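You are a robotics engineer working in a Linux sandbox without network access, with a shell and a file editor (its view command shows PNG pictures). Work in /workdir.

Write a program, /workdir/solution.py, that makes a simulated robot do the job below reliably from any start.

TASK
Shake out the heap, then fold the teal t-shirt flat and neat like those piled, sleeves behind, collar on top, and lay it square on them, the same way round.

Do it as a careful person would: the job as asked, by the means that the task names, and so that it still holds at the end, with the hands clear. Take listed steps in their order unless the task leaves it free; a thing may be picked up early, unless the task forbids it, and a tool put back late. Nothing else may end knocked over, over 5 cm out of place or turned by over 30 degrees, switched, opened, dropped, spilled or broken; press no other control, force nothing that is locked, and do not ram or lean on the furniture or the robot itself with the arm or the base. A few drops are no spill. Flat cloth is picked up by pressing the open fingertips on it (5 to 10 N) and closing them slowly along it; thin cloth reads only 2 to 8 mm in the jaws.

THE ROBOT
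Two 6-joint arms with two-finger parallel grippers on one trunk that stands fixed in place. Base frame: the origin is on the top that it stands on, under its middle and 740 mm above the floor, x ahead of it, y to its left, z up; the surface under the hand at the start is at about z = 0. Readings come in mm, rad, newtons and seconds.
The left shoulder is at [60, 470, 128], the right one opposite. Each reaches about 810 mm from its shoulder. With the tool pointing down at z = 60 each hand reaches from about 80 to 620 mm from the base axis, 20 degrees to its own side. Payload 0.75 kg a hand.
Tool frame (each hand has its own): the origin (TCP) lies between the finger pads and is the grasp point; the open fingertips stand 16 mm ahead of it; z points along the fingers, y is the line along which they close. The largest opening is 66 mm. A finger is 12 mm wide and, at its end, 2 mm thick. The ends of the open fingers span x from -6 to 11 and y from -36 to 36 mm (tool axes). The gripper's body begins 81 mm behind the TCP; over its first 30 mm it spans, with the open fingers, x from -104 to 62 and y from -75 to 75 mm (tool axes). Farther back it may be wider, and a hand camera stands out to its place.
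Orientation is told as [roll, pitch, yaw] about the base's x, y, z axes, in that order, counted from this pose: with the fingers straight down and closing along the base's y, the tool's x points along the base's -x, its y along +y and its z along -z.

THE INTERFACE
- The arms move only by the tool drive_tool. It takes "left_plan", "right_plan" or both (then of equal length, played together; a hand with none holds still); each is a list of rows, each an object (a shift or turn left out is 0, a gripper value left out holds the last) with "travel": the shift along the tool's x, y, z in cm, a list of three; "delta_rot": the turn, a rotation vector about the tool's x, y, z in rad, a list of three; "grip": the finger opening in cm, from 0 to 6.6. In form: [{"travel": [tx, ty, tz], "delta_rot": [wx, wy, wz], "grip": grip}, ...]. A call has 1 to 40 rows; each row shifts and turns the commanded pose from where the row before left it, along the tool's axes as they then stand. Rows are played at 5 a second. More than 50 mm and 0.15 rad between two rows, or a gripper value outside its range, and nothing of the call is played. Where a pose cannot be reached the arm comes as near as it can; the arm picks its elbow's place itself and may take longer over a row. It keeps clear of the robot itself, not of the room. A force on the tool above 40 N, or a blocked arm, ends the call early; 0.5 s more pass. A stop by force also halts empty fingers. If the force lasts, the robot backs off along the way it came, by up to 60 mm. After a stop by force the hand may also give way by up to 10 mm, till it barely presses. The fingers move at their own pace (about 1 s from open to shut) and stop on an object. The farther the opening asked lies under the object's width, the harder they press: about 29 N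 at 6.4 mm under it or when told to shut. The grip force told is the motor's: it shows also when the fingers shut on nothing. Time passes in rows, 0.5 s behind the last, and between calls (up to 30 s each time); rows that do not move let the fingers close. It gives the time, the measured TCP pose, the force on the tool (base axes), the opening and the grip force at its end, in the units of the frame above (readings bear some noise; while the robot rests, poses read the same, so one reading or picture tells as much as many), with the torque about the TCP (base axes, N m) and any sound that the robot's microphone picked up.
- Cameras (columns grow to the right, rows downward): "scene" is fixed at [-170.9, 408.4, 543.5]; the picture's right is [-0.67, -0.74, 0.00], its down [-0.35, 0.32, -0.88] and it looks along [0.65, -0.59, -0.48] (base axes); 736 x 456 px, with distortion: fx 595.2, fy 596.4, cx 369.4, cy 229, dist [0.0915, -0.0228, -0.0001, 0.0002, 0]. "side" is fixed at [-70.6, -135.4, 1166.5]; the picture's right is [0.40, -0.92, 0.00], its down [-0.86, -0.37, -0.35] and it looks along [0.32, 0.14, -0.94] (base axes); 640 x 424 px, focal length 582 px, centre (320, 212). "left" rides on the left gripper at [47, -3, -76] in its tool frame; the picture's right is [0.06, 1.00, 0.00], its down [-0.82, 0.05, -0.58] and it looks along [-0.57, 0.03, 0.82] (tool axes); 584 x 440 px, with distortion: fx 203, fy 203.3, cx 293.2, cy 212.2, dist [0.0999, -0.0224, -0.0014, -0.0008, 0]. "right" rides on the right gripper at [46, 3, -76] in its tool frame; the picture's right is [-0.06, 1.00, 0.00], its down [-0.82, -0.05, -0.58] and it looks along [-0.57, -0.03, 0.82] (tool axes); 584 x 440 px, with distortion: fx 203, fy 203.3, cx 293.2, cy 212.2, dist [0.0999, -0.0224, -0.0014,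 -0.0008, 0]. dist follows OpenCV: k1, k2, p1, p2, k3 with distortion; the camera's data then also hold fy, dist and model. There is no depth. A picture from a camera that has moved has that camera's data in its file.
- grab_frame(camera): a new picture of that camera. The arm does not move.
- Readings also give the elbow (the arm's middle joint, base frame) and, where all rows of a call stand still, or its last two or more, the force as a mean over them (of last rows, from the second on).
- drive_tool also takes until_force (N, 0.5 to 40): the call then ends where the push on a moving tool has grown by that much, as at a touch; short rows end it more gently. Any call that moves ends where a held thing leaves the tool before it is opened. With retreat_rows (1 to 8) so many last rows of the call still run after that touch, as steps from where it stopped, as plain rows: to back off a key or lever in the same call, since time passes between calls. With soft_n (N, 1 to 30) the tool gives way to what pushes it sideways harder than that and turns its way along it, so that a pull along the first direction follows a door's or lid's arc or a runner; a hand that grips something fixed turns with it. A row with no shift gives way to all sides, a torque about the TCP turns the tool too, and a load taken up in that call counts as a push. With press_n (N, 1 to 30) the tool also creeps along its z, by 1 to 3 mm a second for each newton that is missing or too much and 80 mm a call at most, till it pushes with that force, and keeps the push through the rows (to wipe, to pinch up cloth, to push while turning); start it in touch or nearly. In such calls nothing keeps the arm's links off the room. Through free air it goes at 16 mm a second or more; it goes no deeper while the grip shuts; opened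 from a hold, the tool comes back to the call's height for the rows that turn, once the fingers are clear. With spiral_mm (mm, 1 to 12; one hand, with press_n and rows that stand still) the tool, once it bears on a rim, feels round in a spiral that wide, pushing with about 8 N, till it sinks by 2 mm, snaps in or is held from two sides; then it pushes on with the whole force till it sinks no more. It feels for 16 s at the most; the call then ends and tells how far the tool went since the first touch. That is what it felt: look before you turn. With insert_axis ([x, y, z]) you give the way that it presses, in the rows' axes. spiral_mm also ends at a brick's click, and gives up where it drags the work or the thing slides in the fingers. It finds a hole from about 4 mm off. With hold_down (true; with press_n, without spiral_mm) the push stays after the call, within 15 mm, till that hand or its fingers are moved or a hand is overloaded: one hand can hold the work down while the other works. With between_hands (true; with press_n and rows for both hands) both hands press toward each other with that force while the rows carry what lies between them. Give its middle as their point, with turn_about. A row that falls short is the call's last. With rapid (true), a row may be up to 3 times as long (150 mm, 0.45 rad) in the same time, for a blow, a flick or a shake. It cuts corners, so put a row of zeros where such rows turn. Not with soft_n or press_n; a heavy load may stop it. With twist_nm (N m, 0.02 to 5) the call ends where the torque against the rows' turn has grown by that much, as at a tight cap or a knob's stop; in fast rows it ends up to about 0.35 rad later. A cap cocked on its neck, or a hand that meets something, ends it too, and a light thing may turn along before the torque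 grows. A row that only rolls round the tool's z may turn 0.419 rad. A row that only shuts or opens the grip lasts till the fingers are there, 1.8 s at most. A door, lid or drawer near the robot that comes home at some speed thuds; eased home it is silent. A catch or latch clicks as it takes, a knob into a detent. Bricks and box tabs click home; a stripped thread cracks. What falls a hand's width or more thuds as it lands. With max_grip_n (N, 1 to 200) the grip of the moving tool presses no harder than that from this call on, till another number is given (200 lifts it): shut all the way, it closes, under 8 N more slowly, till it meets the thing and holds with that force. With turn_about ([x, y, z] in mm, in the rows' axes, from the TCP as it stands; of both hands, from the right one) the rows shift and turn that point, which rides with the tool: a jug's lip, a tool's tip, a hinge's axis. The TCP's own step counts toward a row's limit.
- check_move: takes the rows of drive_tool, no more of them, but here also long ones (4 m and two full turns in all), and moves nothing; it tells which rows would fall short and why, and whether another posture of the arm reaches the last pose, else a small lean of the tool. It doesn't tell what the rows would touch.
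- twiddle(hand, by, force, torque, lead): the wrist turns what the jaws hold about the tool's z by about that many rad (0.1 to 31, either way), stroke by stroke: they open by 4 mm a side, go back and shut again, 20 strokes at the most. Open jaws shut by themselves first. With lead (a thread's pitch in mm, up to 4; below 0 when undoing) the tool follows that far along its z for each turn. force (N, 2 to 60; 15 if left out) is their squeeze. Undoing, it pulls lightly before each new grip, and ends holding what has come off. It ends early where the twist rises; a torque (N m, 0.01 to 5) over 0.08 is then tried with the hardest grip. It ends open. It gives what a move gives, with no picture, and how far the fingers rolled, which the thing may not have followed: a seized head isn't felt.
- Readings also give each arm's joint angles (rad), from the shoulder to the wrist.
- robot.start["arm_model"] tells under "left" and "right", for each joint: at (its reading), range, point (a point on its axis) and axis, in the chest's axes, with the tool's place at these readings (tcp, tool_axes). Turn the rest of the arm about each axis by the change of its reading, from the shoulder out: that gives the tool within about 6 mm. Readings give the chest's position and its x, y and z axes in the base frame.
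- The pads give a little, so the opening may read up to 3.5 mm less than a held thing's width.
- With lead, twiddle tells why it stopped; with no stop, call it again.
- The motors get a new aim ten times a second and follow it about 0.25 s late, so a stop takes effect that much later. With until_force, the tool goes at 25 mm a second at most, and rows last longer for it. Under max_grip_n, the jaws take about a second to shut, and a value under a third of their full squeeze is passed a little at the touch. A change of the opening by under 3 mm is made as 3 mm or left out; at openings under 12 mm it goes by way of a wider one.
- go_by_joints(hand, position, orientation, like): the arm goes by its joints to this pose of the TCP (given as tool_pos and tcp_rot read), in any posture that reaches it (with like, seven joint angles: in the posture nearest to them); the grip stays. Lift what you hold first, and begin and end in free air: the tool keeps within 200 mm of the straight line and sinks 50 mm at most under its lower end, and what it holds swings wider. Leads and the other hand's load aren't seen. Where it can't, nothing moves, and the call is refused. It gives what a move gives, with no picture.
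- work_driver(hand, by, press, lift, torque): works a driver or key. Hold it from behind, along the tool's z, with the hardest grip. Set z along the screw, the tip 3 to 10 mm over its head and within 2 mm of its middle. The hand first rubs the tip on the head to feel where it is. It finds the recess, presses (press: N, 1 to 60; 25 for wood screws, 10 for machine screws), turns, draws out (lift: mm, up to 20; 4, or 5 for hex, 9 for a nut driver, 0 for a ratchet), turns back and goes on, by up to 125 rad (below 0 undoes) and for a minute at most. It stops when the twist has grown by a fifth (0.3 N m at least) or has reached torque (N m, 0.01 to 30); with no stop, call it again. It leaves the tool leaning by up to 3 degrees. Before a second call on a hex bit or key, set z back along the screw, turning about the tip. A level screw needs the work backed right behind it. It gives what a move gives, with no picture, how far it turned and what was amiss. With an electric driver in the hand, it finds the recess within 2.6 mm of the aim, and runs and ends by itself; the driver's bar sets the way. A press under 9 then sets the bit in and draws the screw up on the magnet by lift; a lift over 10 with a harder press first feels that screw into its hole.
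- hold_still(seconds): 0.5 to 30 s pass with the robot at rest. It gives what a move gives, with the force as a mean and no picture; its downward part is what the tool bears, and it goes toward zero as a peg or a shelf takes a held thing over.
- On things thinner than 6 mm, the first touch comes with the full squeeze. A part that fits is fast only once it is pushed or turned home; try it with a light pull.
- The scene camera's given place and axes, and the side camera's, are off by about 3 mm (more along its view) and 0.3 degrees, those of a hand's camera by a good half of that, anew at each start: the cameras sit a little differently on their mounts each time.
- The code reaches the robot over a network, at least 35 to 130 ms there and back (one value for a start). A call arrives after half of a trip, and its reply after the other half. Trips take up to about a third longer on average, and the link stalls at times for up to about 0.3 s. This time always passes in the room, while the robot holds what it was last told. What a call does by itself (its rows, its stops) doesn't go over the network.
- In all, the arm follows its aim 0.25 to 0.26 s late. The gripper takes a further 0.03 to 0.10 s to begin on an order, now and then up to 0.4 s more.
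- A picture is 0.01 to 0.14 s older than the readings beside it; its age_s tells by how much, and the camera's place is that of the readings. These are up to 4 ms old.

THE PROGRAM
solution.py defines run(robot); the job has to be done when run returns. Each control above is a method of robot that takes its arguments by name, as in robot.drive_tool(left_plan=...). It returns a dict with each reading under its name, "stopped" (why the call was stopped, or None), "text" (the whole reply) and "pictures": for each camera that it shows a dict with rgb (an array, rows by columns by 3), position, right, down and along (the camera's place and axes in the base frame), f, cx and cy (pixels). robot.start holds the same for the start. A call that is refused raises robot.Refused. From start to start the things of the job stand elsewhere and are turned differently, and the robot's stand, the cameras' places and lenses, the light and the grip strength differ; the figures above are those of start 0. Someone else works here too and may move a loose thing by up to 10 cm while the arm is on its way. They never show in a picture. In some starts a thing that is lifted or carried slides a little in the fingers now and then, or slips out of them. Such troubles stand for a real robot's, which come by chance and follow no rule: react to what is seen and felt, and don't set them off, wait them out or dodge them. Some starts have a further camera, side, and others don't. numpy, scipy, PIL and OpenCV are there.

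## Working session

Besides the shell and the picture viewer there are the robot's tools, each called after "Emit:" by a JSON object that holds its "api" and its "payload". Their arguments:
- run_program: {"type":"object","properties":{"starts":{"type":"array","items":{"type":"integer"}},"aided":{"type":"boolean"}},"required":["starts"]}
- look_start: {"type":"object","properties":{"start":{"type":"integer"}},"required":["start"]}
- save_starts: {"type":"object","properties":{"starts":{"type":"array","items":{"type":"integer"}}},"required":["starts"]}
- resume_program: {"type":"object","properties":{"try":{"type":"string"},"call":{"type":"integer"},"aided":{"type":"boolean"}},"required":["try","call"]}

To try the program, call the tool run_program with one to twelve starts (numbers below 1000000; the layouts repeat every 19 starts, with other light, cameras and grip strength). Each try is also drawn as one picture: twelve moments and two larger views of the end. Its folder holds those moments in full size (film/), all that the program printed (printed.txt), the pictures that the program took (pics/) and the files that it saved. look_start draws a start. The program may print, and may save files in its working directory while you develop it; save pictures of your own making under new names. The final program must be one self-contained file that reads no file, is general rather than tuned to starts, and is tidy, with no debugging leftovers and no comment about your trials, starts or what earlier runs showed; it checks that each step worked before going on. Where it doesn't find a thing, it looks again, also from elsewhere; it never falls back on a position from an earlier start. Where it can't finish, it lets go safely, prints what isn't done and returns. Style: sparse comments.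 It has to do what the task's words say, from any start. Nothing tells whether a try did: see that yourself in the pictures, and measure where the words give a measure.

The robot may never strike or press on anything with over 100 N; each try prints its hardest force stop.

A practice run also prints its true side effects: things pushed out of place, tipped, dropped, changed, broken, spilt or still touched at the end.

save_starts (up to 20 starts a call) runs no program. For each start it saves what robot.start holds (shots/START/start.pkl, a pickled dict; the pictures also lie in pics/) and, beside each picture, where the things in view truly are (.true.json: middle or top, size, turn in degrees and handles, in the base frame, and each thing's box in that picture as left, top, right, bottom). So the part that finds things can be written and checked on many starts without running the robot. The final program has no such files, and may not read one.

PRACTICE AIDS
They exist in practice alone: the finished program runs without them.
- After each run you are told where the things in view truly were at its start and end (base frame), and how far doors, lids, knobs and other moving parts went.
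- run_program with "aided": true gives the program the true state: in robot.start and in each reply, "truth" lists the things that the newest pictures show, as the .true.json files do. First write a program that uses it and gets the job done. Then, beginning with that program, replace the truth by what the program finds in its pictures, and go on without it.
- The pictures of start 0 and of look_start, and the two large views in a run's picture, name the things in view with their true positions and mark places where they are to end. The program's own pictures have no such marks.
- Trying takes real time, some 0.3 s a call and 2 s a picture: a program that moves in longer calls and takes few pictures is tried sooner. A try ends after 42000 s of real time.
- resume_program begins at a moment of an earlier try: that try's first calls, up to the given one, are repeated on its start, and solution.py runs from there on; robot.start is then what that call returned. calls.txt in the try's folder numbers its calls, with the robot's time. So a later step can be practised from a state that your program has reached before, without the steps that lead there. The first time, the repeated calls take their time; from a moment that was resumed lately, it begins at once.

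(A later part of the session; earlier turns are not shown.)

```bash
cd /workdir && sed -n 300,640p src/job.py
```

```text
            self.go({arm: [dict(grip=28)] + path for arm, path in self.eased(paths).items()})
        except Setback:
            self.go({arm: [dict(grip=28), dict(tip=at(arm.tip, 150))] for arm in ways})

    def spin_between(self, a, b, angle):
        """The turn that brings a line with a on its left and b on its right to lie across angle."""
        return wrap(angle - bearing(perp(b - a)))

    def take_pair(self, grasps):
        """Pinch with both hands; returns the frame between them, whose left is the left hand."""
        a, b = (grasps[arm].place for arm in self.arms)
        bar = Frame((a + b) / 2, bearing(perp(b - a)))
        self.pinch(grasps)
        self.twist = {arm: round((arm.yaw - bar.angle - np.pi / 2) / np.pi) * np.pi + np.pi / 2 for arm in self.arms}
        return bar

    def abreast(self, frame, half, points, inward=0.5, forward=0.0, toe=0.0):
        """Paths for both hands, side by side across frame, through points of distance and height."""
        return {arm: [dict(tip=at(frame.place((s, arm.side * half)), z),
                           yaw=frame.angle + self.twist[arm] - arm.side * toe,
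                           lean=forward * frame.along - arm.side * inward * frame.across) for s, z in points]
                for arm in self.arms}

    def swing_to(self, bar, half, goal, goal_half, heights, from_grasp=False):
        """Paths that turn and carry the line between the hands from bar to goal."""
        count = 1 + int(abs(goal.angle - bar.angle) / 0.4)
        paths = {arm: [] for arm in self.arms}
        for t in np.arange(1, count + 1) / count:
            frame = Frame(bar.origin + t * (goal.origin - bar.origin), bar.angle + t * (goal.angle - bar.angle))
            for arm, (step,) in self.abreast(frame, half + t * (goal_half - half), [(0, np.interp(t, (0, 1), heights))]).items():
                paths[arm].append(dict(step, lean=arm.lean + t * (step["lean"] - arm.lean)) if from_grasp else step)
        return paths

    def within_reach(self, frame, far, half, height):
        """The greatest distance along frame, up to far, at which both hands can be held at that height."""
        while far > 100 and any(arm.distance(frame.place((far, half * arm.side))) > arm.reach(height) for arm in self.arms):
            far -= 5
        return far

    def roomy(self, distance, half):
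        """The station, turned straighter if a hand held high at that distance would be too near its shoulder."""
        frames = [Frame(self.station.origin, share * self.station.angle) for share in np.linspace(1, 0, 21)]
        return next((frame for frame in frames
                     if all(arm.distance(frame.place((distance, half * arm.side))) > 215 for arm in self.arms)), frames[-1])

    def lack(self):
        """How far each hand stays behind when they are to part."""
        return (norm(self.left.tip - self.right.tip) - norm(self.left.true_tip() - self.right.true_tip())) / 2

    def shake_out(self, bar, halves, height):
        """Lift the held cloth to the station, stretch it and shake it. Returns the hands' frame and half distance."""
        held = norm(self.left.tip - self.right.tip) / 2
        frame = self.roomy(270, halves[-1])
        middle = Frame(frame.place((220, 0)), frame.angle)
        lift = {arm: [dict(tip=at(arm.tip, 130))] for arm in self.arms}
        self.carry(chain(lift, self.swing_to(bar, held, middle, min(halves[0], max(held, 125)), (220, height), True)))
        slack = min(self.lack(), 9)
        for half in halves:
            self.carry(self.abreast(middle, half, [(0, height)]), speed=120)
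            if self.lack() - slack > 6.5:
                half -= self.lack() - slack + 3
                break
        shakes = [(55, height - 15), (-55, height - 15), (55, height - 15), (0, height)]
        self.carry(self.abreast(middle, half, shakes), speed=600, rapid=True)
        return middle, half

    def pair_cost(self, a, b):
        """How hard it is to pinch a with the left hand and b with the right."""
        crossing = abs(wrap(bearing(a - b) - np.pi / 2))
        return self.effort(self.left, a) + self.effort(self.right, b) + 400 * max(crossing - 1.75, 0) + 10 * crossing

    def pinchable(self, point):
        return sample(self.table, point) > 5 and min(norm(point) - 85, *(arm.distance(point) - 150 for arm in self.arms)) > 0

    # Spreading

    def spread(self):
        """Take the cloth by its two farthest ends, shake it and lay its lower part out."""
        points = self.sight.points[(sample(self.table, self.sight.points) > 12)]
        ends = []
        for angle in np.arange(0, 2 * np.pi, np.pi / 18):
            end = extreme(points, heading(angle), 3)
            if self.pinchable(end) and all(norm(end - other) > 12 for other in ends):
                ends.append(end)
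        opened = area(self.sight.cloth) > 45000

        def merit(pair):
            # Cloth that lies open is best taken by the ends of one edge, and not where it was just let go.
            a, b = pair
            share = np.mean((points - a) @ perp(b - a) > 0)
            again = sum(norm(end - place) < 110 for end in pair for place in self.released) > 1
            return norm(a - b) - 0.3 * self.pair_cost(a, b) - opened * 400 * min(share, 1 - share) - 300 * again

        pairs = [(a, b) for a in ends for b in ends if norm(a - b) > 130 and self.pair_cost(a, b) < 260]
        pairs.sort(key=merit, reverse=True)
        for a, b in pairs[:10]:
            line, spin = unit(a - b), self.spin_between(a, b, self.station.angle)
            grasps = {arm: Grasp(end - arm.side * 8 * line, perp(line), -arm.side * 0.3 * line, spin=spin)
                      for arm, end in zip(self.arms, (a, b))}
            if self.plan_grasps(grasps)[1] < 150:
                break
        else:
            return self.pull_out()
        middle, half = self.shake_out(self.take_pair(grasps), (150, 175, 190, 203, 214), 440)
        half = min(half, 200 if abs(self.station.angle) < 0.35 else 180)
        frame = self.roomy(300, half)
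        far = self.within_reach(frame, 370, half, 410)
        self.carry(self.abreast(frame, half, [((far + 220) / 2, 435), (far, 405)]), speed=130)
        self.go({arm: [dict(rows=5)] for arm in self.arms})
        self.carry(self.abreast(frame, half, [(far - 120, 320), (65, 100), (65, 70)]), speed=220)
        self.released = [arm.tip[:2] for arm in self.arms]
        self.go({arm: [dict(grip=45), dict(tip=arm.tip + [0, 0, 90])] for arm in self.arms})

    def pull_out(self):
        """With one hand, draw the cloth by an end to where both hands reach it."""
        points = self.sight.points[::7]
        points = points[(sample(self.sight.depth, points) < 14) & [self.pinchable(point) for point in points]]
        if not len(points):
            raise Setback("the shirt is out of reach")
        middle = self.sight.points.mean(0)
        end = max(points, key=lambda p: norm(p - middle) - 2 * self.effort(self.arm_for(p), p))
        arm = self.arm_for(end)
        self.pinch({arm: Grasp(end, perp(end - middle), leeway=1.5)})
        self.lay_from(arm)

    def lay_from(self, arm):
        """Lay the cloth that hangs from one hand in a line across the station."""
        line = [at(self.station.place((170, v * arm.side)), z) for v, z in ((-130, 470), (-110, 370), (20, 190), (130, 65))]
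        self.go({arm: [dict(tip=at(arm.tip, max(arm.tip[2], 250)))]})
        self.go({arm: arm.route(line[0], yaw=arm.azimuth(line[0]), lean=UPRIGHT) + [dict(tip=tip) for tip in line[1:]]})
        self.go({arm: [dict(grip=45), dict(tip=arm.tip + [0, 0, 90])]})

    def find_hem(self):
        """Grasps on the hem's two corners if it shows, else None."""
        frame, misfit = fit_hem(self.sight)
        if misfit > 7.5:
            frame, misfit = straight_edge(self.sight)
            if misfit > 32 or area(self.sight.cloth) < 52000 or not self.spreads or self.lays > 1:
                return None
        a, b = self.hem_corners(frame)
        swap = self.pair_cost(b.place, a.place) < self.pair_cost(a.place, b.place)
        return dict(zip(self.arms, (b, a) if swap else (a, b)))

    def hem_corners(self, frame):
        """Grasps on the left and the right corner of the hem in frame."""
        coords = frame.coords(self.sight.points[sample(self.table, self.sight.points) > 4])
        grasps = []
        for side in (1, -1):
            way = unit((1, -side))
            close = coords[np.linalg.norm(coords - (0, 154 * side), axis=1) < 70]
            if not len(close):
                raise Setback("a corner of the hem is not seen")
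            grasps.append(Grasp(frame.place(extreme(close, -way, 3) + 6 * way), frame.place(way) - frame.origin, leeway=0.8))
        return grasps

    def hang(self, hem, frame):
        """Take the hem as near to its corners as there is room, and shake the shirt, ready to be laid along frame.

        Returns the hands' frame, their half distance, and the frame that they have to follow.
        """
        a, b = (hem[arm].place for arm in self.arms)
        half, offset = 146.0, 0.0
        for arm, grasp in hem.items():
            grasp.spin = self.spin_between(a, b, (self.station.angle + frame.angle) / 2)
            for _ in range(12):
                if self.plan_grasps({arm: grasp})[1] < 110:
                    break
                grasp.place, half, offset = grasp.place + 10 * arm.side * unit(b - a), half - 5, offset - 5 * arm.side
        return *self.shake_out(self.take_pair(hem), (half,), 485), Frame(frame.place((0, offset)), frame.angle)

    def lay_flat(self, hem):
        """Lay the shirt out at the station, from the collar to the hem."""
        middle, half, frame = self.hang(hem, self.station)
        far = self.within_reach(frame, 424, half, 450)
        self.carry(chain(self.swing_to(middle, half, Frame(frame.place((far, 0)), frame.angle), half, (485, 450)),
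                         self.abreast(frame, half, [(min(far, 400), 380), (min(far, 330), 290)]),
                         self.abreast(frame, half, [(184, 150)], 0.45, 0.3, 0.2),
                         self.abreast(frame, half, [(72, 60), (30, 24), (20, 15)], 0.42, 0.42, 0.7)), speed=220)
        self.release({arm: unit(arm.side * frame.across - frame.along) for arm in self.arms}, 22, 18)

    def turn_over(self, hem):
        """Set the hem down lengthwise and take it again with the hands exchanged."""
        room = np.minimum(depth_inside(~self.pile.footprint()), self.table)

        def cost(option):
            frame, way = option
            total = 0.5 * np.maximum(20 - sample(room, frame.place(grid((0, 260 * way), (-160, 160)))), 0).mean()
            for arm in self.arms:
                first, last, again = frame.place([(200 * way, 146 * arm.side), (0, 146 * arm.side), (0, -146 * arm.side)])
                total += (max(arm.distance(first) - arm.reach(450) + 15, 0) + 2 * max(45 - sample(room, last), 0)
                          + max(arm.distance(last) - 680, 0) + 0.5 * self.effort(arm, again))
            return total

        frame, way = min(((Frame((x, y), angle), way) for x in (255, 270, 285, 300) for y in range(-160, 161, 20)
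                          for angle in (np.pi / 2, -np.pi / 2) for way in (1, -1)), key=cost)
        middle, half, track = self.hang(hem, frame)
        self.carry(chain(self.swing_to(middle, half, Frame(track.place((200 * way, 0)), frame.angle), half, (485, 450)),
                         self.abreast(track, half, [(way * s, z) for s, z in ((200, 260), (110, 110), (45, 35), (18, 15))], 0.2)),
                   speed=200)
        self.release({arm: -way * frame.along for arm in self.arms}, 22, 18)
        self.observe(frame.place((80 * way, 0)))
        corners = self.hem_corners(Frame(frame.origin, bearing(way * frame.along)))
        self.lay_flat(dict(zip(self.arms, corners[::-way])))

    def shirt_frame(self):
        """Where the shirt lies if its body is spread flat, else None."""
        middle = self.sight.points.mean(0)
        guesses = [Frame(middle - 215 * heading(angle), angle) for angle in self.station.angle + np.array([-0.3, 0, 0.3])]
        frame, _ = fit_outline(self.sight.depth, BODY_OUTLINE[BODY_OUTLINE[:, 0] < 240], guesses)
        body = self.on_table(frame, np.r_[BODY_OUTLINE, grid((280, 340), (-160, 160), (3, 2))])
        missing = -sample(self.sight.depth, frame.place(body)) > np.where(body[:, 0] < 240, 16, 32)
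        return frame if missing.sum() < 2 and norm(frame.origin - self.station.origin) < 50 else None

    def sleeves_out(self, frame):
        sleeves = [(s, side * v) for s, v in ((280, 170), (320, 174), (360, 155)) for side in (1, -1)]
        return (sample(self.sight.depth, frame.place(self.on_table(frame, np.array(sleeves)))) > -3).all()

    def on_table(self, frame, coords):
        return coords[sample(self.table, frame.place(coords)) > 8]

    # Folding

    def crease_excess(self, frame, side):
        """While a sleeve is held over: how much too far out its crease lies, or zero once the whole shirt slides."""
        sight = Sight(self.eyes.glance(self.arms), 7.0, self.pile, 2.5)
        slide = median_seen(edges(sight, frame, -side, CHEST_ROWS) - edges(self.sight, frame, -side, CHEST_ROWS), 0.0)
        if slide > 14:
            return 0.0
        return median_seen(edges(sight, frame, side, CHEST_ROWS) + max(slide, -15) - self.pile.crease(), 0.0)

    def carry_over(self, frame, side, start, end, height):
        """Pinch the cloth's edge at start and take it in an arc to that height over end. Returns the arm."""
        arc = min(85, 0.45 * (start[1] - end[1]))
        start, end = frame.place(np.multiply([start, end], (1, side)))
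        arm, way = self.arm_for(start, end), unit(end - start)
        self.pinch({arm: Grasp(start, way, spin=wrap(arm.azimuth(start) - arm.azimuth(end)), leeway=1.2)})
        self.carry({arm: [dict(tip=at(start + (end - start) * (1 - np.cos(np.pi * t)) / 2,
                                      4 + (height - 4) * t + arc * abs(np.sin(np.pi * t))**0.8), lean=-0.5 * t * way)
                          for t in np.arange(1, 7) / 6]}, speed=160)
        return arm

    def fold_edge(self, frame, side, start, along):
        """Fold the edge at start over the crease, to that distance from the hem."""
        end = np.array([along, min(self.pile.width - start[1], start[1] - 50)])
        self.release({self.carry_over(frame, side, start, end, 17): -side * frame.across})

    def fold_hem(self, frame, side):
        coords = frame.coords(self.sight.points) * (1, side)
        out = coords[(coords[:, 1] > self.pile.width / 2 + 20) & (coords[:, 0] < 70)]
        if len(out) > 15:
            self.fold_edge(frame, side, extreme(out, (-1, 1)) + (6, -6), 12)

    def fold_sleeve(self, frame, side):
        """Lay the sleeve over on the back, and draw it on until the crease is in place."""
        start = np.array([312, borders(frame.coords(self.sight.points) * (1, side), 300, 324)[1] - 8])
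        if start[1] < self.pile.width / 2 + 25:
            return
        while start[1] > 150 and not self.pinchable(frame.place(start * (1, side))):
            start[1] -= 4
        end, inward = np.array([315, self.pile.width + 20 - start[1]]), -side * frame.across
        arm, room = self.carry_over(frame, side, start, end, 42), min(end[1] + self.pile.crease() - 20, 70)
        while (pull := min(1.8 * self.crease_excess(frame, side), 30, room)) > 5:
            self.carry({arm: [dict(tip=arm.tip + at(pull * inward, 0)), {}]}, speed=80)
            room -= pull
        self.carry({arm: [dict(tip=at(arm.tip[:2] + 6 * inward, 18 if side > 0 else 26))]}, speed=80)
        self.release({arm: inward})

    def tuck(self, frame, side):
        """Fold in what still sticks out on that side. True if there was anything."""
        coords = frame.coords(self.sight.points) * (1, side)
        out = coords[(coords[:, 1] > self.pile.width / 2 + 22) & (sample(self.table, self.sight.points) > 15)]
        if len(out) > 15:
            start = extreme(out, (0, 1)) - (0, 6)
            self.fold_edge(frame, side, start, max(start[0], 12))
        return len(out) > 15

    def fold_side(self, frame, side):
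        """Fold a side on to the back: first by its hem, then by its sleeve, then by whatever still sticks out."""
        opposite = edges(self.sight, frame, -side, SIDE_ROWS)

        def look():
            nonlocal frame
            frame = follow(self.observe(frame.place((220, 0)), 5.0), frame, -side, opposite)

        for fold in (self.fold_hem, self.fold_sleeve, self.tuck, self.tuck):
            if self.insist(lambda: fold(frame, side), look) is False:
                break
            self.insist(look)
        return frame

    def fold_sides(self, frame):
        """Fold both sides with their sleeves on to the back, the second one along the first."""
        frame = self.fold_side(frame, 1)
        crease = self.pile.crease()
        frame = follow(self.sight, frame, 1, np.clip(edges(self.sight, frame, 1, SIDE_ROWS), crease, crease + 8))
        return self.fold_side(frame, -1)

    def limit(self, tolerance):
        """A tolerance in mm, which grows with each fold that had to be begun anew."""
        return tolerance + 4 * self.refolds

    def strip_frame(self, frame):
        """Check the shirt that lies at about frame with its sides folded, and return its frame."""
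        coords = frame.coords(self.sight.points)
        low, high = (frame.place((s, borders(coords, s - 50, s + 50).mean())) for s in (80, 330))
        strip = Frame(low, bearing(high - low))
        coords = strip.coords(self.sight.points)
        widths = np.array([np.ptp(borders(coords, s - 20, s + 20)) for s in range(90, 300, 40)]) - self.pile.width
        if (np.ptp(coords[:, 0]) < 370 or np.ptp(coords[:, 1]) > self.pile.width + self.limit(35)
                or widths.max() > self.limit(8) or widths.min() < -self.limit(36)):
            raise Spoilt("the sides are not folded evenly")
        return Frame(strip.place((borders(coords[:, ::-1], -70, 70)[0], 0)), strip.angle)

    def end_grasp(self, strip, arm):
        """A grasp on the strip's hem end, moved to its corner where the mast is in the way."""
        coords = strip.coords(self.sight.points)
        edge = borders(coords, 15, 50)[int(arm.side > 0)]
        options = []
        for inset, up, slant, opening in ((24, 4, 0, 45), (18, 6, 0.3, 40), (13, 8, 0.55, 40), (8, 10, 0.8, 40),
                                          (7, 13, 1.2, 36), (3, 22, 1.2, 32), (3, 32, 1.2, 32)):
            v, closing = edge - inset * arm.side, heading(strip.angle - arm.side * slant)
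            spot = strip.place((borders(coords[:, ::-1], v - 9, v + 9)[0] + up, v))
            grasp = Grasp(spot, closing, -0.5 * arm.side * perp(closing), opening, leeway=0.2)
            options.append((max(self.plan_grasps({arm: grasp})[1], 50) + up, grasp))
        return min(options, key=lambda option: option[0])[1]

    def fold_half(self, frame, length):
        """Fold the hem up to the collar; returns the frame of the packet that this should give."""
        strip = self.strip_frame(frame)
        grasps = {arm: self.end_grasp(strip, arm) for arm in self.arms}
        grips = [strip.coords(grasps[arm].place)[1] for arm in self.arms]
        half = min((grips[0] - grips[1]) / 2, 76)
        offset = np.mean(grips) - borders(strip.coords(self.sight.points), 15, 50).mean()
        self.take_pair(grasps)

        def beside(points, forward=0.0):
            return self.abreast(Frame(strip.place((0, offset)), strip.angle), half, points, 0.5, forward)

        collar = SHIRT_LENGTH - 10
        while collar > 310 and (sample(self.table, strip.place((collar, 0))) < 15 or
                                any(arm.distance(strip.place((collar - 48, half * arm.side))) > 675 for arm in self.arms)):
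```

```bash
cd /workdir && cat src/motion.py
```

```text
import re

import cv2
import numpy as np
from scipy import ndimage
from scipy.optimize import least_squares, minimize
from scipy.spatial.transform import Rotation as Rot

FINGERS_DOWN = np.diag([-1.0, 1.0, -1.0])
TIP = 16.0
OPEN = 66.0
UPRIGHT = np.zeros(2)
# Balls that cover a hand: x, y, z from the fingertips in tool axes, and radius.
HAND_BALLS = np.array([[0, 0, -10, 10], [0, 0, -55, 27], [0, 0, -118, 38], [0, 47, -96, 25], [0, -47, -96, 25],
                       [-80, 0, -127, 28], [44, 0, -106, 22], [0, 0, -170, 35], [0, 0, -216, 34]], float)
MAST_BALLS = np.array([[0, 0, 15, 54], [0, 0, 70, 35]] + [[15 - 0.27 * z, 0, z, 24] for z in range(110, 700, 30)])
BASE_BALLS = np.array([[0, 0, 25, 125], [0, 0, 63, 99], [-137, 0, 39, 85]])


class Setback(Exception):
    """A step did not work."""


class NoWay(Setback):
    """A move was not begun, as the arms cannot make it safely."""


class Spoilt(Setback):
    """The folds are not neat, and the shirt has to be spread anew."""


class Unseen(Spoilt):
    """The shirt does not show on the table."""


def norm(v):
    return float(np.linalg.norm(v))


def unit(v):
    return np.asarray(v, float) / max(norm(v), 1e-9)


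def heading(angle):
    return np.array([np.cos(angle), np.sin(angle)])


def bearing(v):
    return float(np.arctan2(v[1], v[0]))


def wrap(angle):
    return (angle + np.pi) % (2 * np.pi) - np.pi


def perp(v):
    return np.array([-v[1], v[0]])


def at(xy, z):
    return np.array([xy[0], xy[1], z], float)


def turn(vector):
    return cv2.Rodrigues(np.asarray(vector, float))[0]


def turn_between(a, b):
    return Rot.from_matrix(a.T @ b).as_rotvec()


def tool_axes(yaw, lean):
    """Fingers down, turned by yaw, then swung toward the level vector lean by its length."""
    return turn([lean[1], -lean[0], 0.0]) @ turn([0.0, 0.0, yaw]) @ FINGERS_DOWN


def gap(a, b):
    return float((np.linalg.norm(a[:, None, :3] - b[:, :3], axis=-1) - a[:, None, 3] - b[:, 3]).min())


class Arm:
    """One arm's geometry, calibration and aim. Places are those of the fingertips."""

    def __init__(self, name, start):
        self.name = name
        model = start["arm_model"][name]
        points = np.array(model["point"])
        self.shoulder = points[1] + start["chest position"]
        self.side = np.sign(self.shoulder[1])
        self.upper = norm(points[3] - points[1])
        self.fore = norm(points[5] - points[3])
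        self.hand = norm(model["tcp"] - points[5]) + TIP
        self.fixed = np.r_[MAST_BALLS, BASE_BALLS + [*self.shoulder[:2], 0, 0]]
        self.home = at(self.shoulder + [230, -60 * self.side, 0], 300)
        self.posture = list(start[name + "_joint angles"])
        self.errors = np.zeros(9)
        self.mount = np.zeros(6)
        self.note(start)
        self.stop()
        self.grip = self.opening if self.opening > 15 else 0.0

    def note(self, reply):
        axes = Rot.from_euler("xyz", reply[self.name + "_tcp_rot"]).as_matrix() @ FINGERS_DOWN
        self.reading = (reply[self.name + "_tool_pos"] + TIP * axes[:, 2], axes)
        self.opening = reply[self.name + "_opening"]
        self.force = np.array(reply[self.name + "_wrist_force"])

    def adopt(self, tip, axes):
        self.tip = tip
        self.lean = unit(axes[:2, 2]) * np.arccos(np.clip(-axes[2, 2], -1, 1))
        rest = tool_axes(0.0, self.lean).T @ axes
        middle = self.azimuth(tip)
        self.yaw = middle + wrap(np.arctan2(rest[0, 1], rest[0, 0]) - middle)

    def stop(self):
        """Aim at where the hand stands."""
        self.command = self.reading
        self.adopt(self.true_tip(), self.reading[1])

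    def holds(self):
        return self.grip == 0 and 0.7 < self.opening < 30

    def azimuth(self, place):
        return bearing(np.asarray(place)[:2] - self.shoulder[:2])

    def distance(self, place):
        return norm(np.asarray(place)[:2] - self.shoulder[:2])

    def elbow_and_wrist(self, tip, axes):
        d = tip - self.hand * axes[:, 2] - self.shoulder
        span = norm(d)
        bend = np.arccos(np.clip((self.upper**2 + span**2 - self.fore**2) / (2 * self.upper * span), -1, 1))
        rise = np.arctan2(norm(d[:2]), d[2]) - bend
        return self.shoulder + at(unit(d[:2]) * np.sin(rise), np.cos(rise)) * self.upper, self.shoulder + d

    def balls(self, tip, axes):
        elbow, wrist = self.elbow_and_wrist(tip, axes)
        forearm = np.c_[np.linspace(wrist, elbow, 7)[1:], np.full(6, 30.0)]
        return np.r_[np.c_[tip + HAND_BALLS[:, :3] @ axes.T, HAND_BALLS[:, 3]], forearm]

    def joints(self, tip, axes):
        elbow, wrist = self.elbow_and_wrist(tip, axes)
        across, along = at(perp(heading(self.azimuth(wrist))), 0.0), unit(wrist - elbow)
        return [(np.array([0.0, 0.0, 1.0]), self.shoulder), (across, self.shoulder), (across, elbow),
                (along, wrist), (unit(np.cross(along, axes[:, 2])), wrist), (axes[:, 2], wrist)]

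    def correction(self, joints, errors):
        """The rigid motion from where the hand is read to where it truly is."""
        rotation, shift = np.eye(3), errors[6:9].copy()
        for (axis, point), error in zip(joints, errors):
            step = turn(axis * error)
            shift += rotation @ (point - step @ point)
            rotation = rotation @ step
        return rotation, shift

    def true_tip(self):
        rotation, shift = self.correction(self.joints(*self.reading), self.errors)
        return rotation @ self.reading[0] + shift

    def strain(self, tip, axes):
        """Above zero where the pose is out of comfortable reach."""
        elbow, wrist = self.elbow_and_wrist(tip, axes)
        span = norm(wrist - self.shoulder)
        bend = np.arccos(np.clip(unit(wrist - elbow) @ axes[:, 2], -1, 1))
        return max((span - (self.upper + self.fore - 18)) / 100, bend - 2.05)

    def reach(self, height):
        """How far from the shoulder the fingertips get at that height, with the hand stretched out."""
        return np.sqrt((self.upper + self.fore + self.hand - 30)**2 - (height - self.shoulder[2])**2)

    def axes_for(self, tip, yaw, lean):
        """The tool's axes, rolled back where the wrist would meet its stop."""
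        axes = self.leaning_axes(tip, yaw, lean)
        offset = yaw - self.azimuth(tip)
        if abs(offset) < 1.8:
            return axes
        elbow, wrist = self.elbow_and_wrist(tip, axes)
        hinge = np.cross(unit(wrist - elbow), axes[:, 2])
        roll = offset + wrap(np.arctan2(-hinge @ axes[:, 0], hinge @ axes[:, 1]) - offset)
        return axes @ turn([0, 0, (roll - np.clip(roll, -2.88, 2.88)) * np.clip(4 * norm(hinge) - 1, 0, 1)])

    def leaning_axes(self, tip, yaw, lean):
        """The tool's axes, leaning further from the shoulder where tip is otherwise out of reach."""
        if self.strain(tip, tool_axes(yaw, lean)) <= 0:
            return tool_axes(yaw, lean)
        out = heading(self.azimuth(tip))
        straight = out * np.arctan2(self.distance(tip), self.shoulder[2] - tip[2])

        def leaning(share):
            return tool_axes(yaw, lean + share * (straight - lean))

        high = next((share for share in np.arange(1, 17) / 16 if self.strain(tip, leaning(share)) <= 0), 1.0)
        low = high - 1 / 16
        for _ in range(6):
            mid = (low + high) / 2
            low, high = (mid, high) if self.strain(tip, leaning(mid)) > 0 else (low, mid)
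        return leaning(high)

    def pose(self):
        return self.tip, self.axes_for(self.tip, self.yaw, self.lean)

    def command_for(self, tip, axes):
        rotation, shift = self.correction(self.joints(tip, axes), self.errors)
        return rotation.T @ (tip - shift), rotation.T @ axes

    def mast_gap(self, tip, axes, opening):
        """How far the fingertips stay from the zone round the mast's foot that the robot keeps them out of."""
        tip, axes = self.command_for(tip, axes)
        return min(norm((tip + axes @ (x, y * opening / 2, 0))[:2]) for x in (-6, 6) for y in (-1, 1)) - 68

    def route(self, tip, **end):
        """Steps to tip that swerve round the mast and the arm's own base."""
        count = max(1, int(norm(tip - self.tip) / 90))
        steps = []
        for t in np.arange(1, count + 1) / count:
            place = self.tip + t * (tip - self.tip)
            for centre in (np.zeros(2), self.shoulder[:2]):
                first, last = (min(200.0, norm(p[:2] - centre)) for p in (self.tip, tip))
                radius = min(200.0, first + 300 * t, last + 300 * (1 - t))
                place[:2] = centre + unit(place[:2] - centre) * max(radius, norm(place[:2] - centre))
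            steps.append({"tip": place, **{k: getattr(self, k) + t * (v - getattr(self, k)) for k, v in end.items()}})
        return steps

    def leg(self, step, count):
        """Rows from the present aim to that of step, the poses on the way, and the state after them."""
        tip, yaw = np.asarray(step.get("tip", self.tip), float), step.get("yaw", self.yaw)
        lean, grip = np.asarray(step.get("lean", self.lean), float), step.get("grip", self.grip)
        last_tip, last_axes = self.command
        first_tip, first_axes = self.command_for(*self.pose())
        lag, twist = last_tip - first_tip, turn_between(first_axes, last_axes)
        rows, poses = [], []
        for t in np.arange(1, count + 1) / count:
            place = self.tip + t * (tip - self.tip)
            poses.append((place, self.axes_for(place, self.yaw + t * (yaw - self.yaw), self.lean + t * (lean - self.lean))))
            place, axes = self.command_for(*poses[-1])
            place, axes = place + (1 - t) * lag, axes @ turn((1 - t) * twist)
            travel = place - last_tip - TIP * (axes[:, 2] - last_axes[:, 2])
            rows.append({"travel": (last_axes.T @ travel / 10).tolist(),
                         "delta_rot": turn_between(last_axes, axes).tolist(),
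                         "grip": float(np.clip(grip, 0, OPEN)) / 10})
            last_tip, last_axes = place, axes
        return rows, poses, (tip, yaw, lean, grip, (last_tip, last_axes))

    def state(self):
        return self.tip, self.yaw, self.lean, self.grip, self.command

    def restore(self, state):
        self.tip, self.yaw, self.lean, self.grip, self.command = state


class Mover:
    def __init__(self, robot):
        self.robot = robot
        self.arms = (Arm("left", robot.start), Arm("right", robot.start))
        self.reply = robot.start

    def call(self, control, **arguments):
        try:
            self.reply = control(**arguments)
        except self.robot.Refused as refusal:
            for arm in self.arms:
                arm.stop()
            raise Setback(refusal) from None
        for arm in self.arms:
            arm.note(self.reply)

    def clearance(self, poses):
        """The least gap between the arms at these poses, and from them to the rest of the robot."""
        balls = [arm.balls(*pose) for arm, pose in poses.items()]
        gaps = [gap(b, arm.fixed) for b, arm in zip(balls, poses)]
        return min(gaps + [gap(*balls)] if len(balls) == 2 else gaps)

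    def rows_for(self, paths, speed, rapid):
        most_travel, most_turn = (148.0, 0.44) if rapid else (49.5, 0.148)
        plans, aims = {arm: [] for arm in paths}, []
        standing = {arm: arm.pose() for arm in self.arms}
        least = min(0.0, self.clearance(standing) - 3)
        for k in range(max(map(len, paths.values()))):
            steps = {arm: path[k] if k < len(path) else {} for arm, path in paths.items()}
            count = 1
            for arm, step in steps.items():
                way = norm(step.get("tip", arm.tip) - arm.tip)
                count = max(count, step.get("rows", 1), int(np.ceil(5 * way / step.get("speed", speed))))
            while True:
                legs = {arm: arm.leg(step, count) for arm, step in steps.items()}
                excess = max(max(norm(row["delta_rot"]) / most_turn, 10 * norm(row["travel"]) / most_travel)
                             for leg in legs.values() for row in leg[0])
                if excess <= 1:
                    break
                if count > 120:
                    raise NoWay("no smooth way for the arm")
                count = max(count + 1, int(count * min(excess, 3)))
            for i in range(count):
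                if self.clearance({**standing, **{arm: leg[1][i] for arm, leg in legs.items()}}) < least:
                    raise NoWay("an arm would touch the robot")
            for arm, (rows, _, state) in legs.items():
                plans[arm] += rows
                arm.restore(state)
            aims += [(k, {arm: dict(zip(("tip", "yaw", "lean", "grip"), arm.state())) for arm in paths})] * count
        return plans, aims

    def allows(self, paths):
        """Whether the arms would keep clear on these paths, were they at their first steps."""
        before = [arm.state() for arm in self.arms]
        for arm, path in paths.items():
            arm.tip, arm.yaw, arm.lean = (path[0][key] for key in ("tip", "yaw", "lean"))
            arm.command = arm.command_for(*arm.pose())
        try:
            return bool(self.rows_for(paths, 240.0, False))
        except NoWay:
            return False
        finally:
            for arm, state in zip(self.arms, before):
                arm.restore(state)

    def go(self, paths, speed=240.0, **options):
        """Play paths together. A path is a list of steps: dicts of tip, yaw, lean, grip, rows and speed."""
        before = [arm.state() for arm in self.arms]
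        try:
            plans, aims = self.rows_for(paths, speed, options.get("rapid"))
        except NoWay:
            for arm, state in zip(self.arms, before):
                arm.restore(state)
            raise
        size = int(np.ceil(len(aims) / np.ceil(len(aims) / 40)))
        for first in range(0, len(aims), size):
            self.call(self.robot.drive_tool, **options,
                      **{arm.name + "_plan": rows[first:first + size] for arm, rows in plans.items()})
            short = re.search("out of reach.*", self.reply["text"])
            why = self.reply["stopped"] or short and short[0]
            if not why:
                continue
            row = re.search(r"row (\d+)", why)
            k, aim = aims[min(first + (int(row[1]) - 1 if row else 0), len(aims) - 1)]
            for arm in paths:
                arm.stop()
                arm.grip = aim[arm]["grip"]
            rest = {arm: [aim[arm]] + path[k + 1:] for arm, path in paths.items()}
            # Cloth that only settles in the jaws stops a move too.
            if "left the tool" in why and all(arm.holds() for arm in paths if arm.grip == 0):
                return self.go(rest, speed, **options)
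            if not self.reply["stopped"]:
                if any(len(path) > 1 for path in rest.values()):
                    return self.go({arm: [{**path[0], **(path[1:] or [{}])[0]}] + path[2:] for arm, path in rest.items()},
                                   speed, **options)
                if all(norm(arm.tip - aim[arm]["tip"]) < 25 for arm in paths):
                    return
            raise Setback(why.split(";")[0])

    def travel(self, goals):
        """Take empty hands to their goals: straight, or else turning them beside their own shoulders first."""
        def paths(goals):
            return {arm: arm.route(**goal) + [{}] for arm, goal in goals.items()}

        try:
            self.go(paths(goals))
        except Setback:
            for arm in goals:
                try:
                    self.go(paths({arm: dict(tip=arm.home)}))
                except Setback:
                    self.untangle(arm)
            self.go({arm: [dict(goal, tip=arm.home)] for arm, goal in goals.items()})
            for arm, goal in goals.items():
                self.go(paths({arm: goal}))

    def untangle(self, arm):
        """Bring a raised arm home by its joints, into its usual posture."""
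        self.call(self.robot.go_by_joints, hand=arm.name, position=(arm.home + [0, 0, TIP]).tolist(),
                  orientation=[0.0, 0.0, 0.0], like=arm.posture)
        arm.stop()
        arm.command = arm.home, FINGERS_DOWN

    def settle(self, arms, sag=(-25, 14)):
        """In free air, take what the hands are off their aims as a fault of the commands."""
        for arm in arms:
            error = arm.true_tip() - arm.tip
            error[2] -= np.clip(error[2], *sag)
            turned = norm(turn_between(arm.command[1], arm.reading[1])) > 0.15
            arm.command = (arm.command[0] + error, arm.reading[1] if turned else arm.command[1])
```

```bash
cd /workdir && cat src/shapes.py src/dbg.py
```

```text
# Half of the spread shirt's outline: distance from the hem, distance from the middle line.
HALF_SHIRT = np.array([(0, 0), (2, 157), (253, 159), (254, 196), (330, 237), (388, 158), (416, 100), (434, 51), (423, 0)])
SHIRT_LENGTH = 434.0
SIDE_ROWS = np.r_[30:236:6, 290:330:4]
CHEST_ROWS = np.r_[270:380:4]


def trace(corners, step=12.0):
    return np.concatenate([np.linspace(a, b, int(norm(b - a) / step) + 1, endpoint=False)
                           for a, b in zip(corners[:-1], corners[1:])])


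SHIRT_OUTLINE = trace(np.r_[HALF_SHIRT, HALF_SHIRT[-2::-1] * [1, -1]].astype(float))
BODY_OUTLINE = SHIRT_OUTLINE[(SHIRT_OUTLINE[:, 0] < 240) | (SHIRT_OUTLINE[:, 0] > 395)]


def grid(along, across, count=(8, 12)):
    return np.stack(np.meshgrid(np.linspace(*along, count[0]), np.linspace(*across, count[1])), -1).reshape(-1, 2)


class Frame:
    """Axes on the table. For the shirt they start at the hem's middle and point to the collar and to the left."""

    def __init__(self, origin, angle):
        self.origin, self.angle = np.asarray(origin, float), float(angle)
        self.along = heading(angle)
        self.across = perp(self.along)

    def place(self, coords):
        return self.origin + np.asarray(coords, float) @ np.array([self.along, self.across])

    def coords(self, points):
        return (points - self.origin) @ np.array([self.along, self.across]).T


def fit_outline(depth, outline, guesses):
    """The frame that lays outline best on the edge of a shape, and its cost."""
    fits = [least_squares(lambda x: sample(depth, Frame(x[:2], x[2]).place(outline)), [*guess.origin, guess.angle],
                          loss="cauchy", f_scale=5, x_scale=(1, 1, 0.005), max_nfev=40)
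            for guess in guesses]
    best = min(fits, key=lambda fit: fit.cost)
    return Frame(best.x[:2], wrap(best.x[2])), best.cost / len(outline)


def extreme(points, direction, band=4.0):
    """The middle of a shape's farthest tip in that direction."""
    reach = points @ unit(direction)
    tip = points[reach.argmax()]
    return points[(reach > reach.max() - band) & (np.linalg.norm(points - tip, axis=1) < 25)].mean(0)


def borders(coords, low, high):
    """The median right and left border of a shape between two distances along its frame."""
    rows = [coords[(coords[:, 0] >= s) & (coords[:, 0] < s + 6), 1] for s in np.arange(low, high, 6)]
    ends = [(row.min(), row.max()) for row in rows if len(row)]
    if not ends:
        raise Setback("the cloth is not where it should be")
    return np.median(ends, axis=0)


def edges(sight, frame, side, rows):
    """At these distances along frame, how far to that side the cloth gives way to bare table; nan where it is hidden."""
    across = np.arange(24.0, 290.0, CELL)
    lines = frame.place(np.stack(np.meshgrid(rows, side * across, indexing="ij"), -1))
    teal, wood = (sample(mask.astype(np.float32), lines) > 0.5 for mask in (sight.teal, sight.wood))
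    index, bare = np.arange(len(across)), wood.argmax(1)
    last = (teal * index * (index < bare[:, None])).max(1)
    return np.where((last > 0) & (bare - last < 7), across[last] + CELL / 2, np.nan)


def median_seen(values, otherwise):
    seen = values[np.isfinite(values)]
    return np.median(seen) if len(seen) > 2 else otherwise


def follow(sight, frame, side, before):
    """The frame, moved with the cloth's edge on that side, which lay so far out at SIDE_ROWS."""
    slide = side * (edges(sight, frame, side, SIDE_ROWS) - before)
    seen = abs(slide) < 45
    middle, swing = least_squares(lambda x: np.r_[x[0] + x[1] * (SIDE_ROWS[seen] / 180 - 1) - slide[seen], 0.3 * x],
                                  (0, 0), loss="soft_l1", f_scale=3).x
    return Frame(frame.place((0, middle - swing)), frame.angle + swing / 180)


def fit_hem(sight):
    """The frame in which the cloth ends most like the shirt's hem, and the misfit in mm."""
    outline = trace(np.array([(110, 154), (0, 154), (0, -154), (110, -154)], float))
    inside, outside = grid((25, 130), (-125, 125)), grid((15, 60), (-190, 190), (4, 2))
    found = []
    for angle in np.arange(0, 2 * np.pi, np.pi / 12):
        coords = Frame((0, 0), angle).coords(sight.points)
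        low = np.percentile(coords[:, 0], 1.5)
        end = coords[coords[:, 0] < low + 90, 1]
        guess = Frame(Frame((0, 0), angle).place((low, (end.min() + end.max()) / 2)), angle)
        frame, _ = fit_outline(sight.depth, outline, [guess])
        misfit = (np.minimum(abs(sample(sight.depth, frame.place(outline))), 30).mean()
                  + 40 * (sample(sight.depth, frame.place(inside)) < 0).mean()
                  + 10 * (sample(sight.depth, frame.place(outside)) > 0).mean())
        found.append((frame, misfit))
    return min(found, key=lambda hem: hem[1])


def straight_edge(sight):
    """The frame of the straight edge between two corners that is most like the hem, and how unlike it is."""
    contours = cv2.findContours(sight.cloth.astype(np.uint8), cv2.RETR_EXTERNAL, cv2.CHAIN_APPROX_NONE)[0]
    rim = places(max(contours, key=len)[::-1, 0])
    behind, ahead = (np.arctan2(*(np.roll(rim, shift, 0) - rim).T[::-1]) for shift in (22, -22))
    angles = (ahead - behind) % (2 * np.pi)
    corners = np.flatnonzero((angles < 2.2) & (angles == ndimage.minimum_filter1d(angles, 21, mode="wrap")))
    found = [(None, np.inf)]
    for i in corners:
        for j in corners:
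            width = norm(rim[j] - rim[i])
            if 250 < width < 345:
                frame = Frame((rim[i] + rim[j]) / 2, bearing(perp(rim[i] - rim[j])))
                between = frame.coords(rim[np.arange(i, j + len(rim) * (j < i)) % len(rim)])
                bare = sample(sight.depth, frame.place(grid((25, 90), (-100, 100)))) < 0
                found.append((frame, abs(width - 305) / 4 + abs(between[:, 0]).mean()
                              + 6 * abs(angles[[i, j]] - 1.5).sum() + 30 * bare.mean()))
    return min(found, key=lambda edge: edge[1])


class Pile(Frame):
    """The pile: its axes start at its middle and point from the collars to the fold."""

    def __init__(self, origin, angle, length=222.0, width=180.0, height=42.0):
        super().__init__(origin, angle)
        self.length, self.width, self.height = length, width, height
        self.flower, self.flower_area = self.place((45, 0)), 0.0

    def crease(self):
        """How far from the middle line a side is creased; the folds widen a little as they settle."""
        return self.width / 2 - 8

    def corners(self):
        return np.array([at(self.place((s * self.length / 2, v * self.width / 2)), z)
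                         for s in (1, -1) for v in (1, -1) for z in (0, self.height)])

    def gap(self, balls):
        offsets = np.c_[abs(self.coords(balls[:, :2])), balls[:, 2]] - (self.length / 2, self.width / 2, self.height + 6)
        return float((np.linalg.norm(np.maximum(offsets, 0), axis=1) - balls[:, 3]).min())

    def footprint(self):
        return hull(self.corners()[:, :2])


def flowers(view, height):
    """The middles of the whole flower prints that view shows, taken to lie at that height."""
    plan = view.plan(height, 2.5)
    return [MAP_XY[patch].mean(0) for patch in patches(prints(plan, is_teal(plan)), 2200)]


def flower_area(views, flower):
    """How much of the flower print at that point shows; pleats make it less."""
    plans = (view.plan(flower[2], 2.5) for view in views)
    areas = [area(prints(plan, is_teal(plan)) & near(flower, 70)) for plan in plans]
    return np.median([size for size in areas if size > 0.7 * max(areas)] or 0.0)


def locate_flower(views, guess, radius=70.0):
    """The point nearest to the lines of sight to the flower at about guess, or None if no view shows it."""
    matrix, target, seen = np.diag([0, 0, 2e-3]), np.array([0, 0, 2e-3 * guess[2]]), False
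    for view in views:
        for place in flowers(view, guess[2]):
            if norm(place - guess[:2]) < radius:
                ray = unit(at(place, guess[2]) - view.position)
                across = np.eye(3) - np.outer(ray, ray)
                matrix, target, seen = matrix + across, target + across @ view.position, True
    return np.linalg.solve(matrix, target) if seen else None


def fit_pile(views, flower):
    """The pile under that flower, and how ill its outline fits."""
    sight = Sight(views, 0.7 * flower[2])
    depth = depth_inside(sight.teal & near(flower, 200))
    outline = trace(np.array([(-105, 90), (111, 90), (111, -90), (-105, -90), (-105, 90)], float))
    guesses = [Frame(flower[:2] - 45 * heading(angle), angle) for angle in np.arange(0, 2 * np.pi, np.pi / 12)]
    guesses.sort(key=lambda guess: np.minimum(abs(sample(depth, guess.place(outline))), 20).mean())
    frame, cost = fit_outline(depth, outline, guesses[:1])
    coords = frame.coords(MAP_XY[depth > 0])
    coords = coords[(abs(coords) < (135, 110)).all(1)]
    right, left = borders(coords, -80, 80)
    front, back = borders(coords[:, ::-1], -66, 66)
    front = min(front, *(borders(coords[:, ::-1], v - 9, v + 9)[0] for v in (-52, 52)))
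    pile = Pile(frame.place(((front + back) / 2, (left + right) / 2)), frame.angle, back - front, left - right, flower[2])
    pile.flower, pile.flower_area = flower[:2], flower_area(views, flower)
    return pile, cost


def table_top(views):
    """The table on the map: the hull of what most views show as wood around the robot."""
    votes = np.zeros(MAP_X.shape)
    for view in views:
        plan = view.plan(0.0, 1.5)
        votes += 1.5 * view.is_wood(plan, 0.62) - (~view.is_wood(plan) & ~is_teal(plan) & (plan.max(-1) > 60))
    wood = morph(morph(votes > 0, cv2.MORPH_CLOSE, 6), cv2.MORPH_OPEN, 16)
    parts = [part for part in patches(wood, 10000) if area(part & near((80, 0), 300)) > 5000]
    if not parts:
        raise Setback("the table is not seen")
    return hull(MAP_XY[np.any(parts, axis=0)])


import time, pickle, traceback, functools
T0=time.time();N=[0]
np.set_printoptions(precision=1,suppress=True,linewidth=250)
def log(*a):
    with open('log.txt','a') as f: print(*a,file=f)
def _fmt(x):
    if isinstance(x,Pile): return f'Pile({x.origin},{np.degrees(x.angle):.1f},{x.length:.0f}x{x.width:.0f}x{x.height:.0f},fl {x.flower})'
    if isinstance(x,Frame): return f'Frame({x.origin},{np.degrees(x.angle):.1f})'
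    if isinstance(x,Grasp): return f'G({x.place},{np.degrees(bearing(x.closing)):.0f},sp {x.spin:.1f})'
    if isinstance(x,Arm): return x.name
    if isinstance(x,dict): return '{'+', '.join(f'{_fmt(k)}:{_fmt(v)}' for k,v in x.items())+'}'
    if isinstance(x,(list,tuple)): return '['+', '.join(_fmt(v) for v in x[:4])+']' if not(len(x) and isinstance(x[0],View)) else f'{len(x)} views'
    if isinstance(x,float): return f'{x:.2f}'
    return str(x) if not isinstance(x,Sight) else f'Sight({area(x.cloth):.0f},white {area(x.white&x.cloth):.0f})'
def _pack(views): return [dict(v.__dict__,rgb=cv2.imencode('.jpg',v.rgb[...,::-1],[1,97,cv2.IMWRITE_JPEG_SAMPLING_FACTOR,cv2.IMWRITE_JPEG_SAMPLING_FACTOR_444])[1]) for v in views]
def dump(tag,views,job,**k):
    N[0]+=1;log('  dump',N[0],tag,'calls',CALLS[0])
    pickle.dump(dict(views=_pack(views),pile=job.pile and job.pile.__dict__,station=job.station and job.station.__dict__,**k),open(f'{N[0]:02d}_{tag}.pkl','wb'))
def save_state(job):
    pickle.dump(dict(arms=[(a.errors,a.mount) for a in job.arms],atlas=[x.astype(np.float16) for x in job.eyes.atlas],table=job.table>0,pile=job.pile.__dict__,station=job.station.__dict__),open('state.pkl','wb'))
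def _wrap(cls,name,after=None):
    f=getattr(cls,name)
    @functools.wraps(f)
    def g(self,*a,**k):
        log(f'> {name} call {CALLS[0]}',_fmt(a)[:230]) if name not in('plan_grasps','find_hem','shirt_frame') else 0
        try: r=f(self,*a,**k)
        except Setback as e:
            if not getattr(e,'said',0): log('  SETBACK',name,e);e.said=1
            raise
        if r is not None: log(f'< {name}',_fmt(r)[:230])
        if after: after(self,r)
        return r
    setattr(cls,name,g)
def _surveyed(j,r):
    log('pile',_fmt(j.pile),'station',_fmt(j.station),*[(np.degrees(a.errors[:6]),a.errors[6:]) for a in j.arms]);dump('survey',j.sight.views,j,height=4.);save_state(j)
_wrap(Job,'survey',_surveyed)
_wrap(Job,'observe',lambda j,r:dump('look',r.views,j,height=r.height))
_wrap(Job,'view_closely',lambda j,r:dump('close',r,j,height=30.))
_wrap(Job,'crease_excess',lambda j,r:dump('hold',LAST[0].views,j,height=7.))
for _n in 'both_can_stack smooth find_pile hem_corners spread pull_out lay_from find_hem lay_flat turn_over shirt_frame carry_over fold_hem fold_sleeve tuck packet_frame review faults take_off fold_side fold_sides strip_frame sleeves_out fold_half stack recover pinch plan_grasps'.split(): _wrap(Job,_n)
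_si=Sight.__init__
def _si2(self,views,height,pile=None,*a): _si(self,views,height,pile,*a);self.height=height;LAST[:]=[self]
LAST=[]
Sight.__init__=_si2
_reg=register
def register(*a,**k):
    r=_reg(*a,**k);REG.append(f'{len(r[1])}({norm(r[0][:3])*1000:.0f},{norm(r[0][3:]):.1f})' if r else '-');return r
REG=[];CALLS=[0]
class Spy:
    def __init__(s,r): s.r=r;s.start=r.start;s.Refused=r.Refused;s.job=None
    def grab_frame(s,**k): CALLS[0]+=1;return s.r.grab_frame(**k)
    def go_by_joints(s,**k): CALLS[0]+=1;log('  BYJOINTS',k);r=s.r.go_by_joints(**k);log(r['text']);return r
    def __getattr__(s,n): return getattr(s.r,n)
    def drive_tool(s,**k):
        CALLS[0]+=1;r=s.r.drive_tool(**k);s.last=r
        odd=[l for l in r['text'].split('\n') if not l.startswith(('time','left_','right_','chest','left joints','right joints','stops so'))]
        if odd: log('  TEXT',CALLS[0],len(next(iter(k.values()))),'rows',*odd)
        return r
_go=Mover.go
def _go2(self,paths,*a,**k):
    if REG: log('  reg',*REG);REG.clear()
    try: return _go(self,paths,*a,**k)
    finally:
        r=self.reply
        log(f"  go {CALLS[0]} t{r['time']:.0f} real {time.time()-T0:.0f} {(r['stopped'] or '')[:90]}",*[f"| {a.name[0]} {a.tip.round()} e {(a.true_tip()-a.tip).round()} F {a.force.round()} o {a.opening}" for a in paths])
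Mover.go=_go2
def print(*a,file=None,_p=print):
    if file: _p(*a,file=file)
    else: _p(*a);log('PRINT',*a)
_run=run
def run(robot):
    import os;log('cwd',os.getcwd())
    try: (globals().get('experiment') or _run)(Spy(robot))
    except Exception: log(traceback.format_exc());raise

_ff=Job.faults
def _faults(self):
    n=len(ALLV);r=_ff(self);dump('final',ALLV[n:],self,height=50.);ALLV.clear();return r
Job.faults=_faults
ALLV=[];_lk=Eyes.look
def _look(self,*a,**k):
    r=_lk(self,*a,**k);ALLV.extend(r);return r
Eyes.look=_look
_ei=Eyes.__init__
def _ei2(self,m):
    _ei(self,m)
    import os
    if os.getcwd().split('start')[-1] in NOSIDE: self.overhead=[];log('NO SIDE CAMERA')
Eyes.__init__=_ei2
NOSIDE=['86','77']
_pr=print
def print(*a,file=None):
    if a and isinstance(a[0],(ValueError,IndexError)): log(traceback.format_exc())
    _pr(*a,file=file)


def resumed(robot,run):
    s0=pickle.load(open('/workdir/shots/0/start.pkl','rb'));st=pickle.load(open(f'/workdir/runs/{run}/state.pkl','rb'))
    r=robot.hold_still(seconds=0.5)
    robot.start=dict(s0,**{k:v for k,v in r.items() if k!='pictures'})
    j=Job(robot)
    for a,(e,m) in zip(j.arms,st['arms']):
        a.errors,a.mount=e,m;a.adopt(a.true_tip(),a.reading[1])
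    j.eyes.atlas=tuple(x.astype(np.float32) for x in st['atlas']);j.table=depth_inside(st['table'])
    j.pile=object.__new__(Pile);j.pile.__dict__.update(st['pile']);j.station=Frame(st['station']['origin'],st['station']['angle'])
    return j
def peek(j,tag,cams):
    N[0]+=1
    for c in cams: cv2.imwrite(f'p{N[0]:02d}_{tag}_{c}.jpg',j.mover.robot.grab_frame(camera=c)['pictures'][c]['rgb'][...,::-1])
def watch(j,arm,place,target,lean=.5):
    d=np.asarray(target,float)-np.asarray(place[:2],float)
    j.mover.travel({arm:dict(tip=np.array(place,float),yaw=arm.azimuth(place)+wrap(bearing(d)-arm.azimuth(place)),lean=unit(d)*lean,grip=OPEN)})
def final(j):
    c=j.pile.origin;a=j.arm_for(c)
    dump('final',[v for back,swing in ((130,.3),(20,-.25)) for v in j.eyes.look(c,[a],250.,back,swing)],j,height=50.)
STACKINGS=2;ROUNDS=12
```

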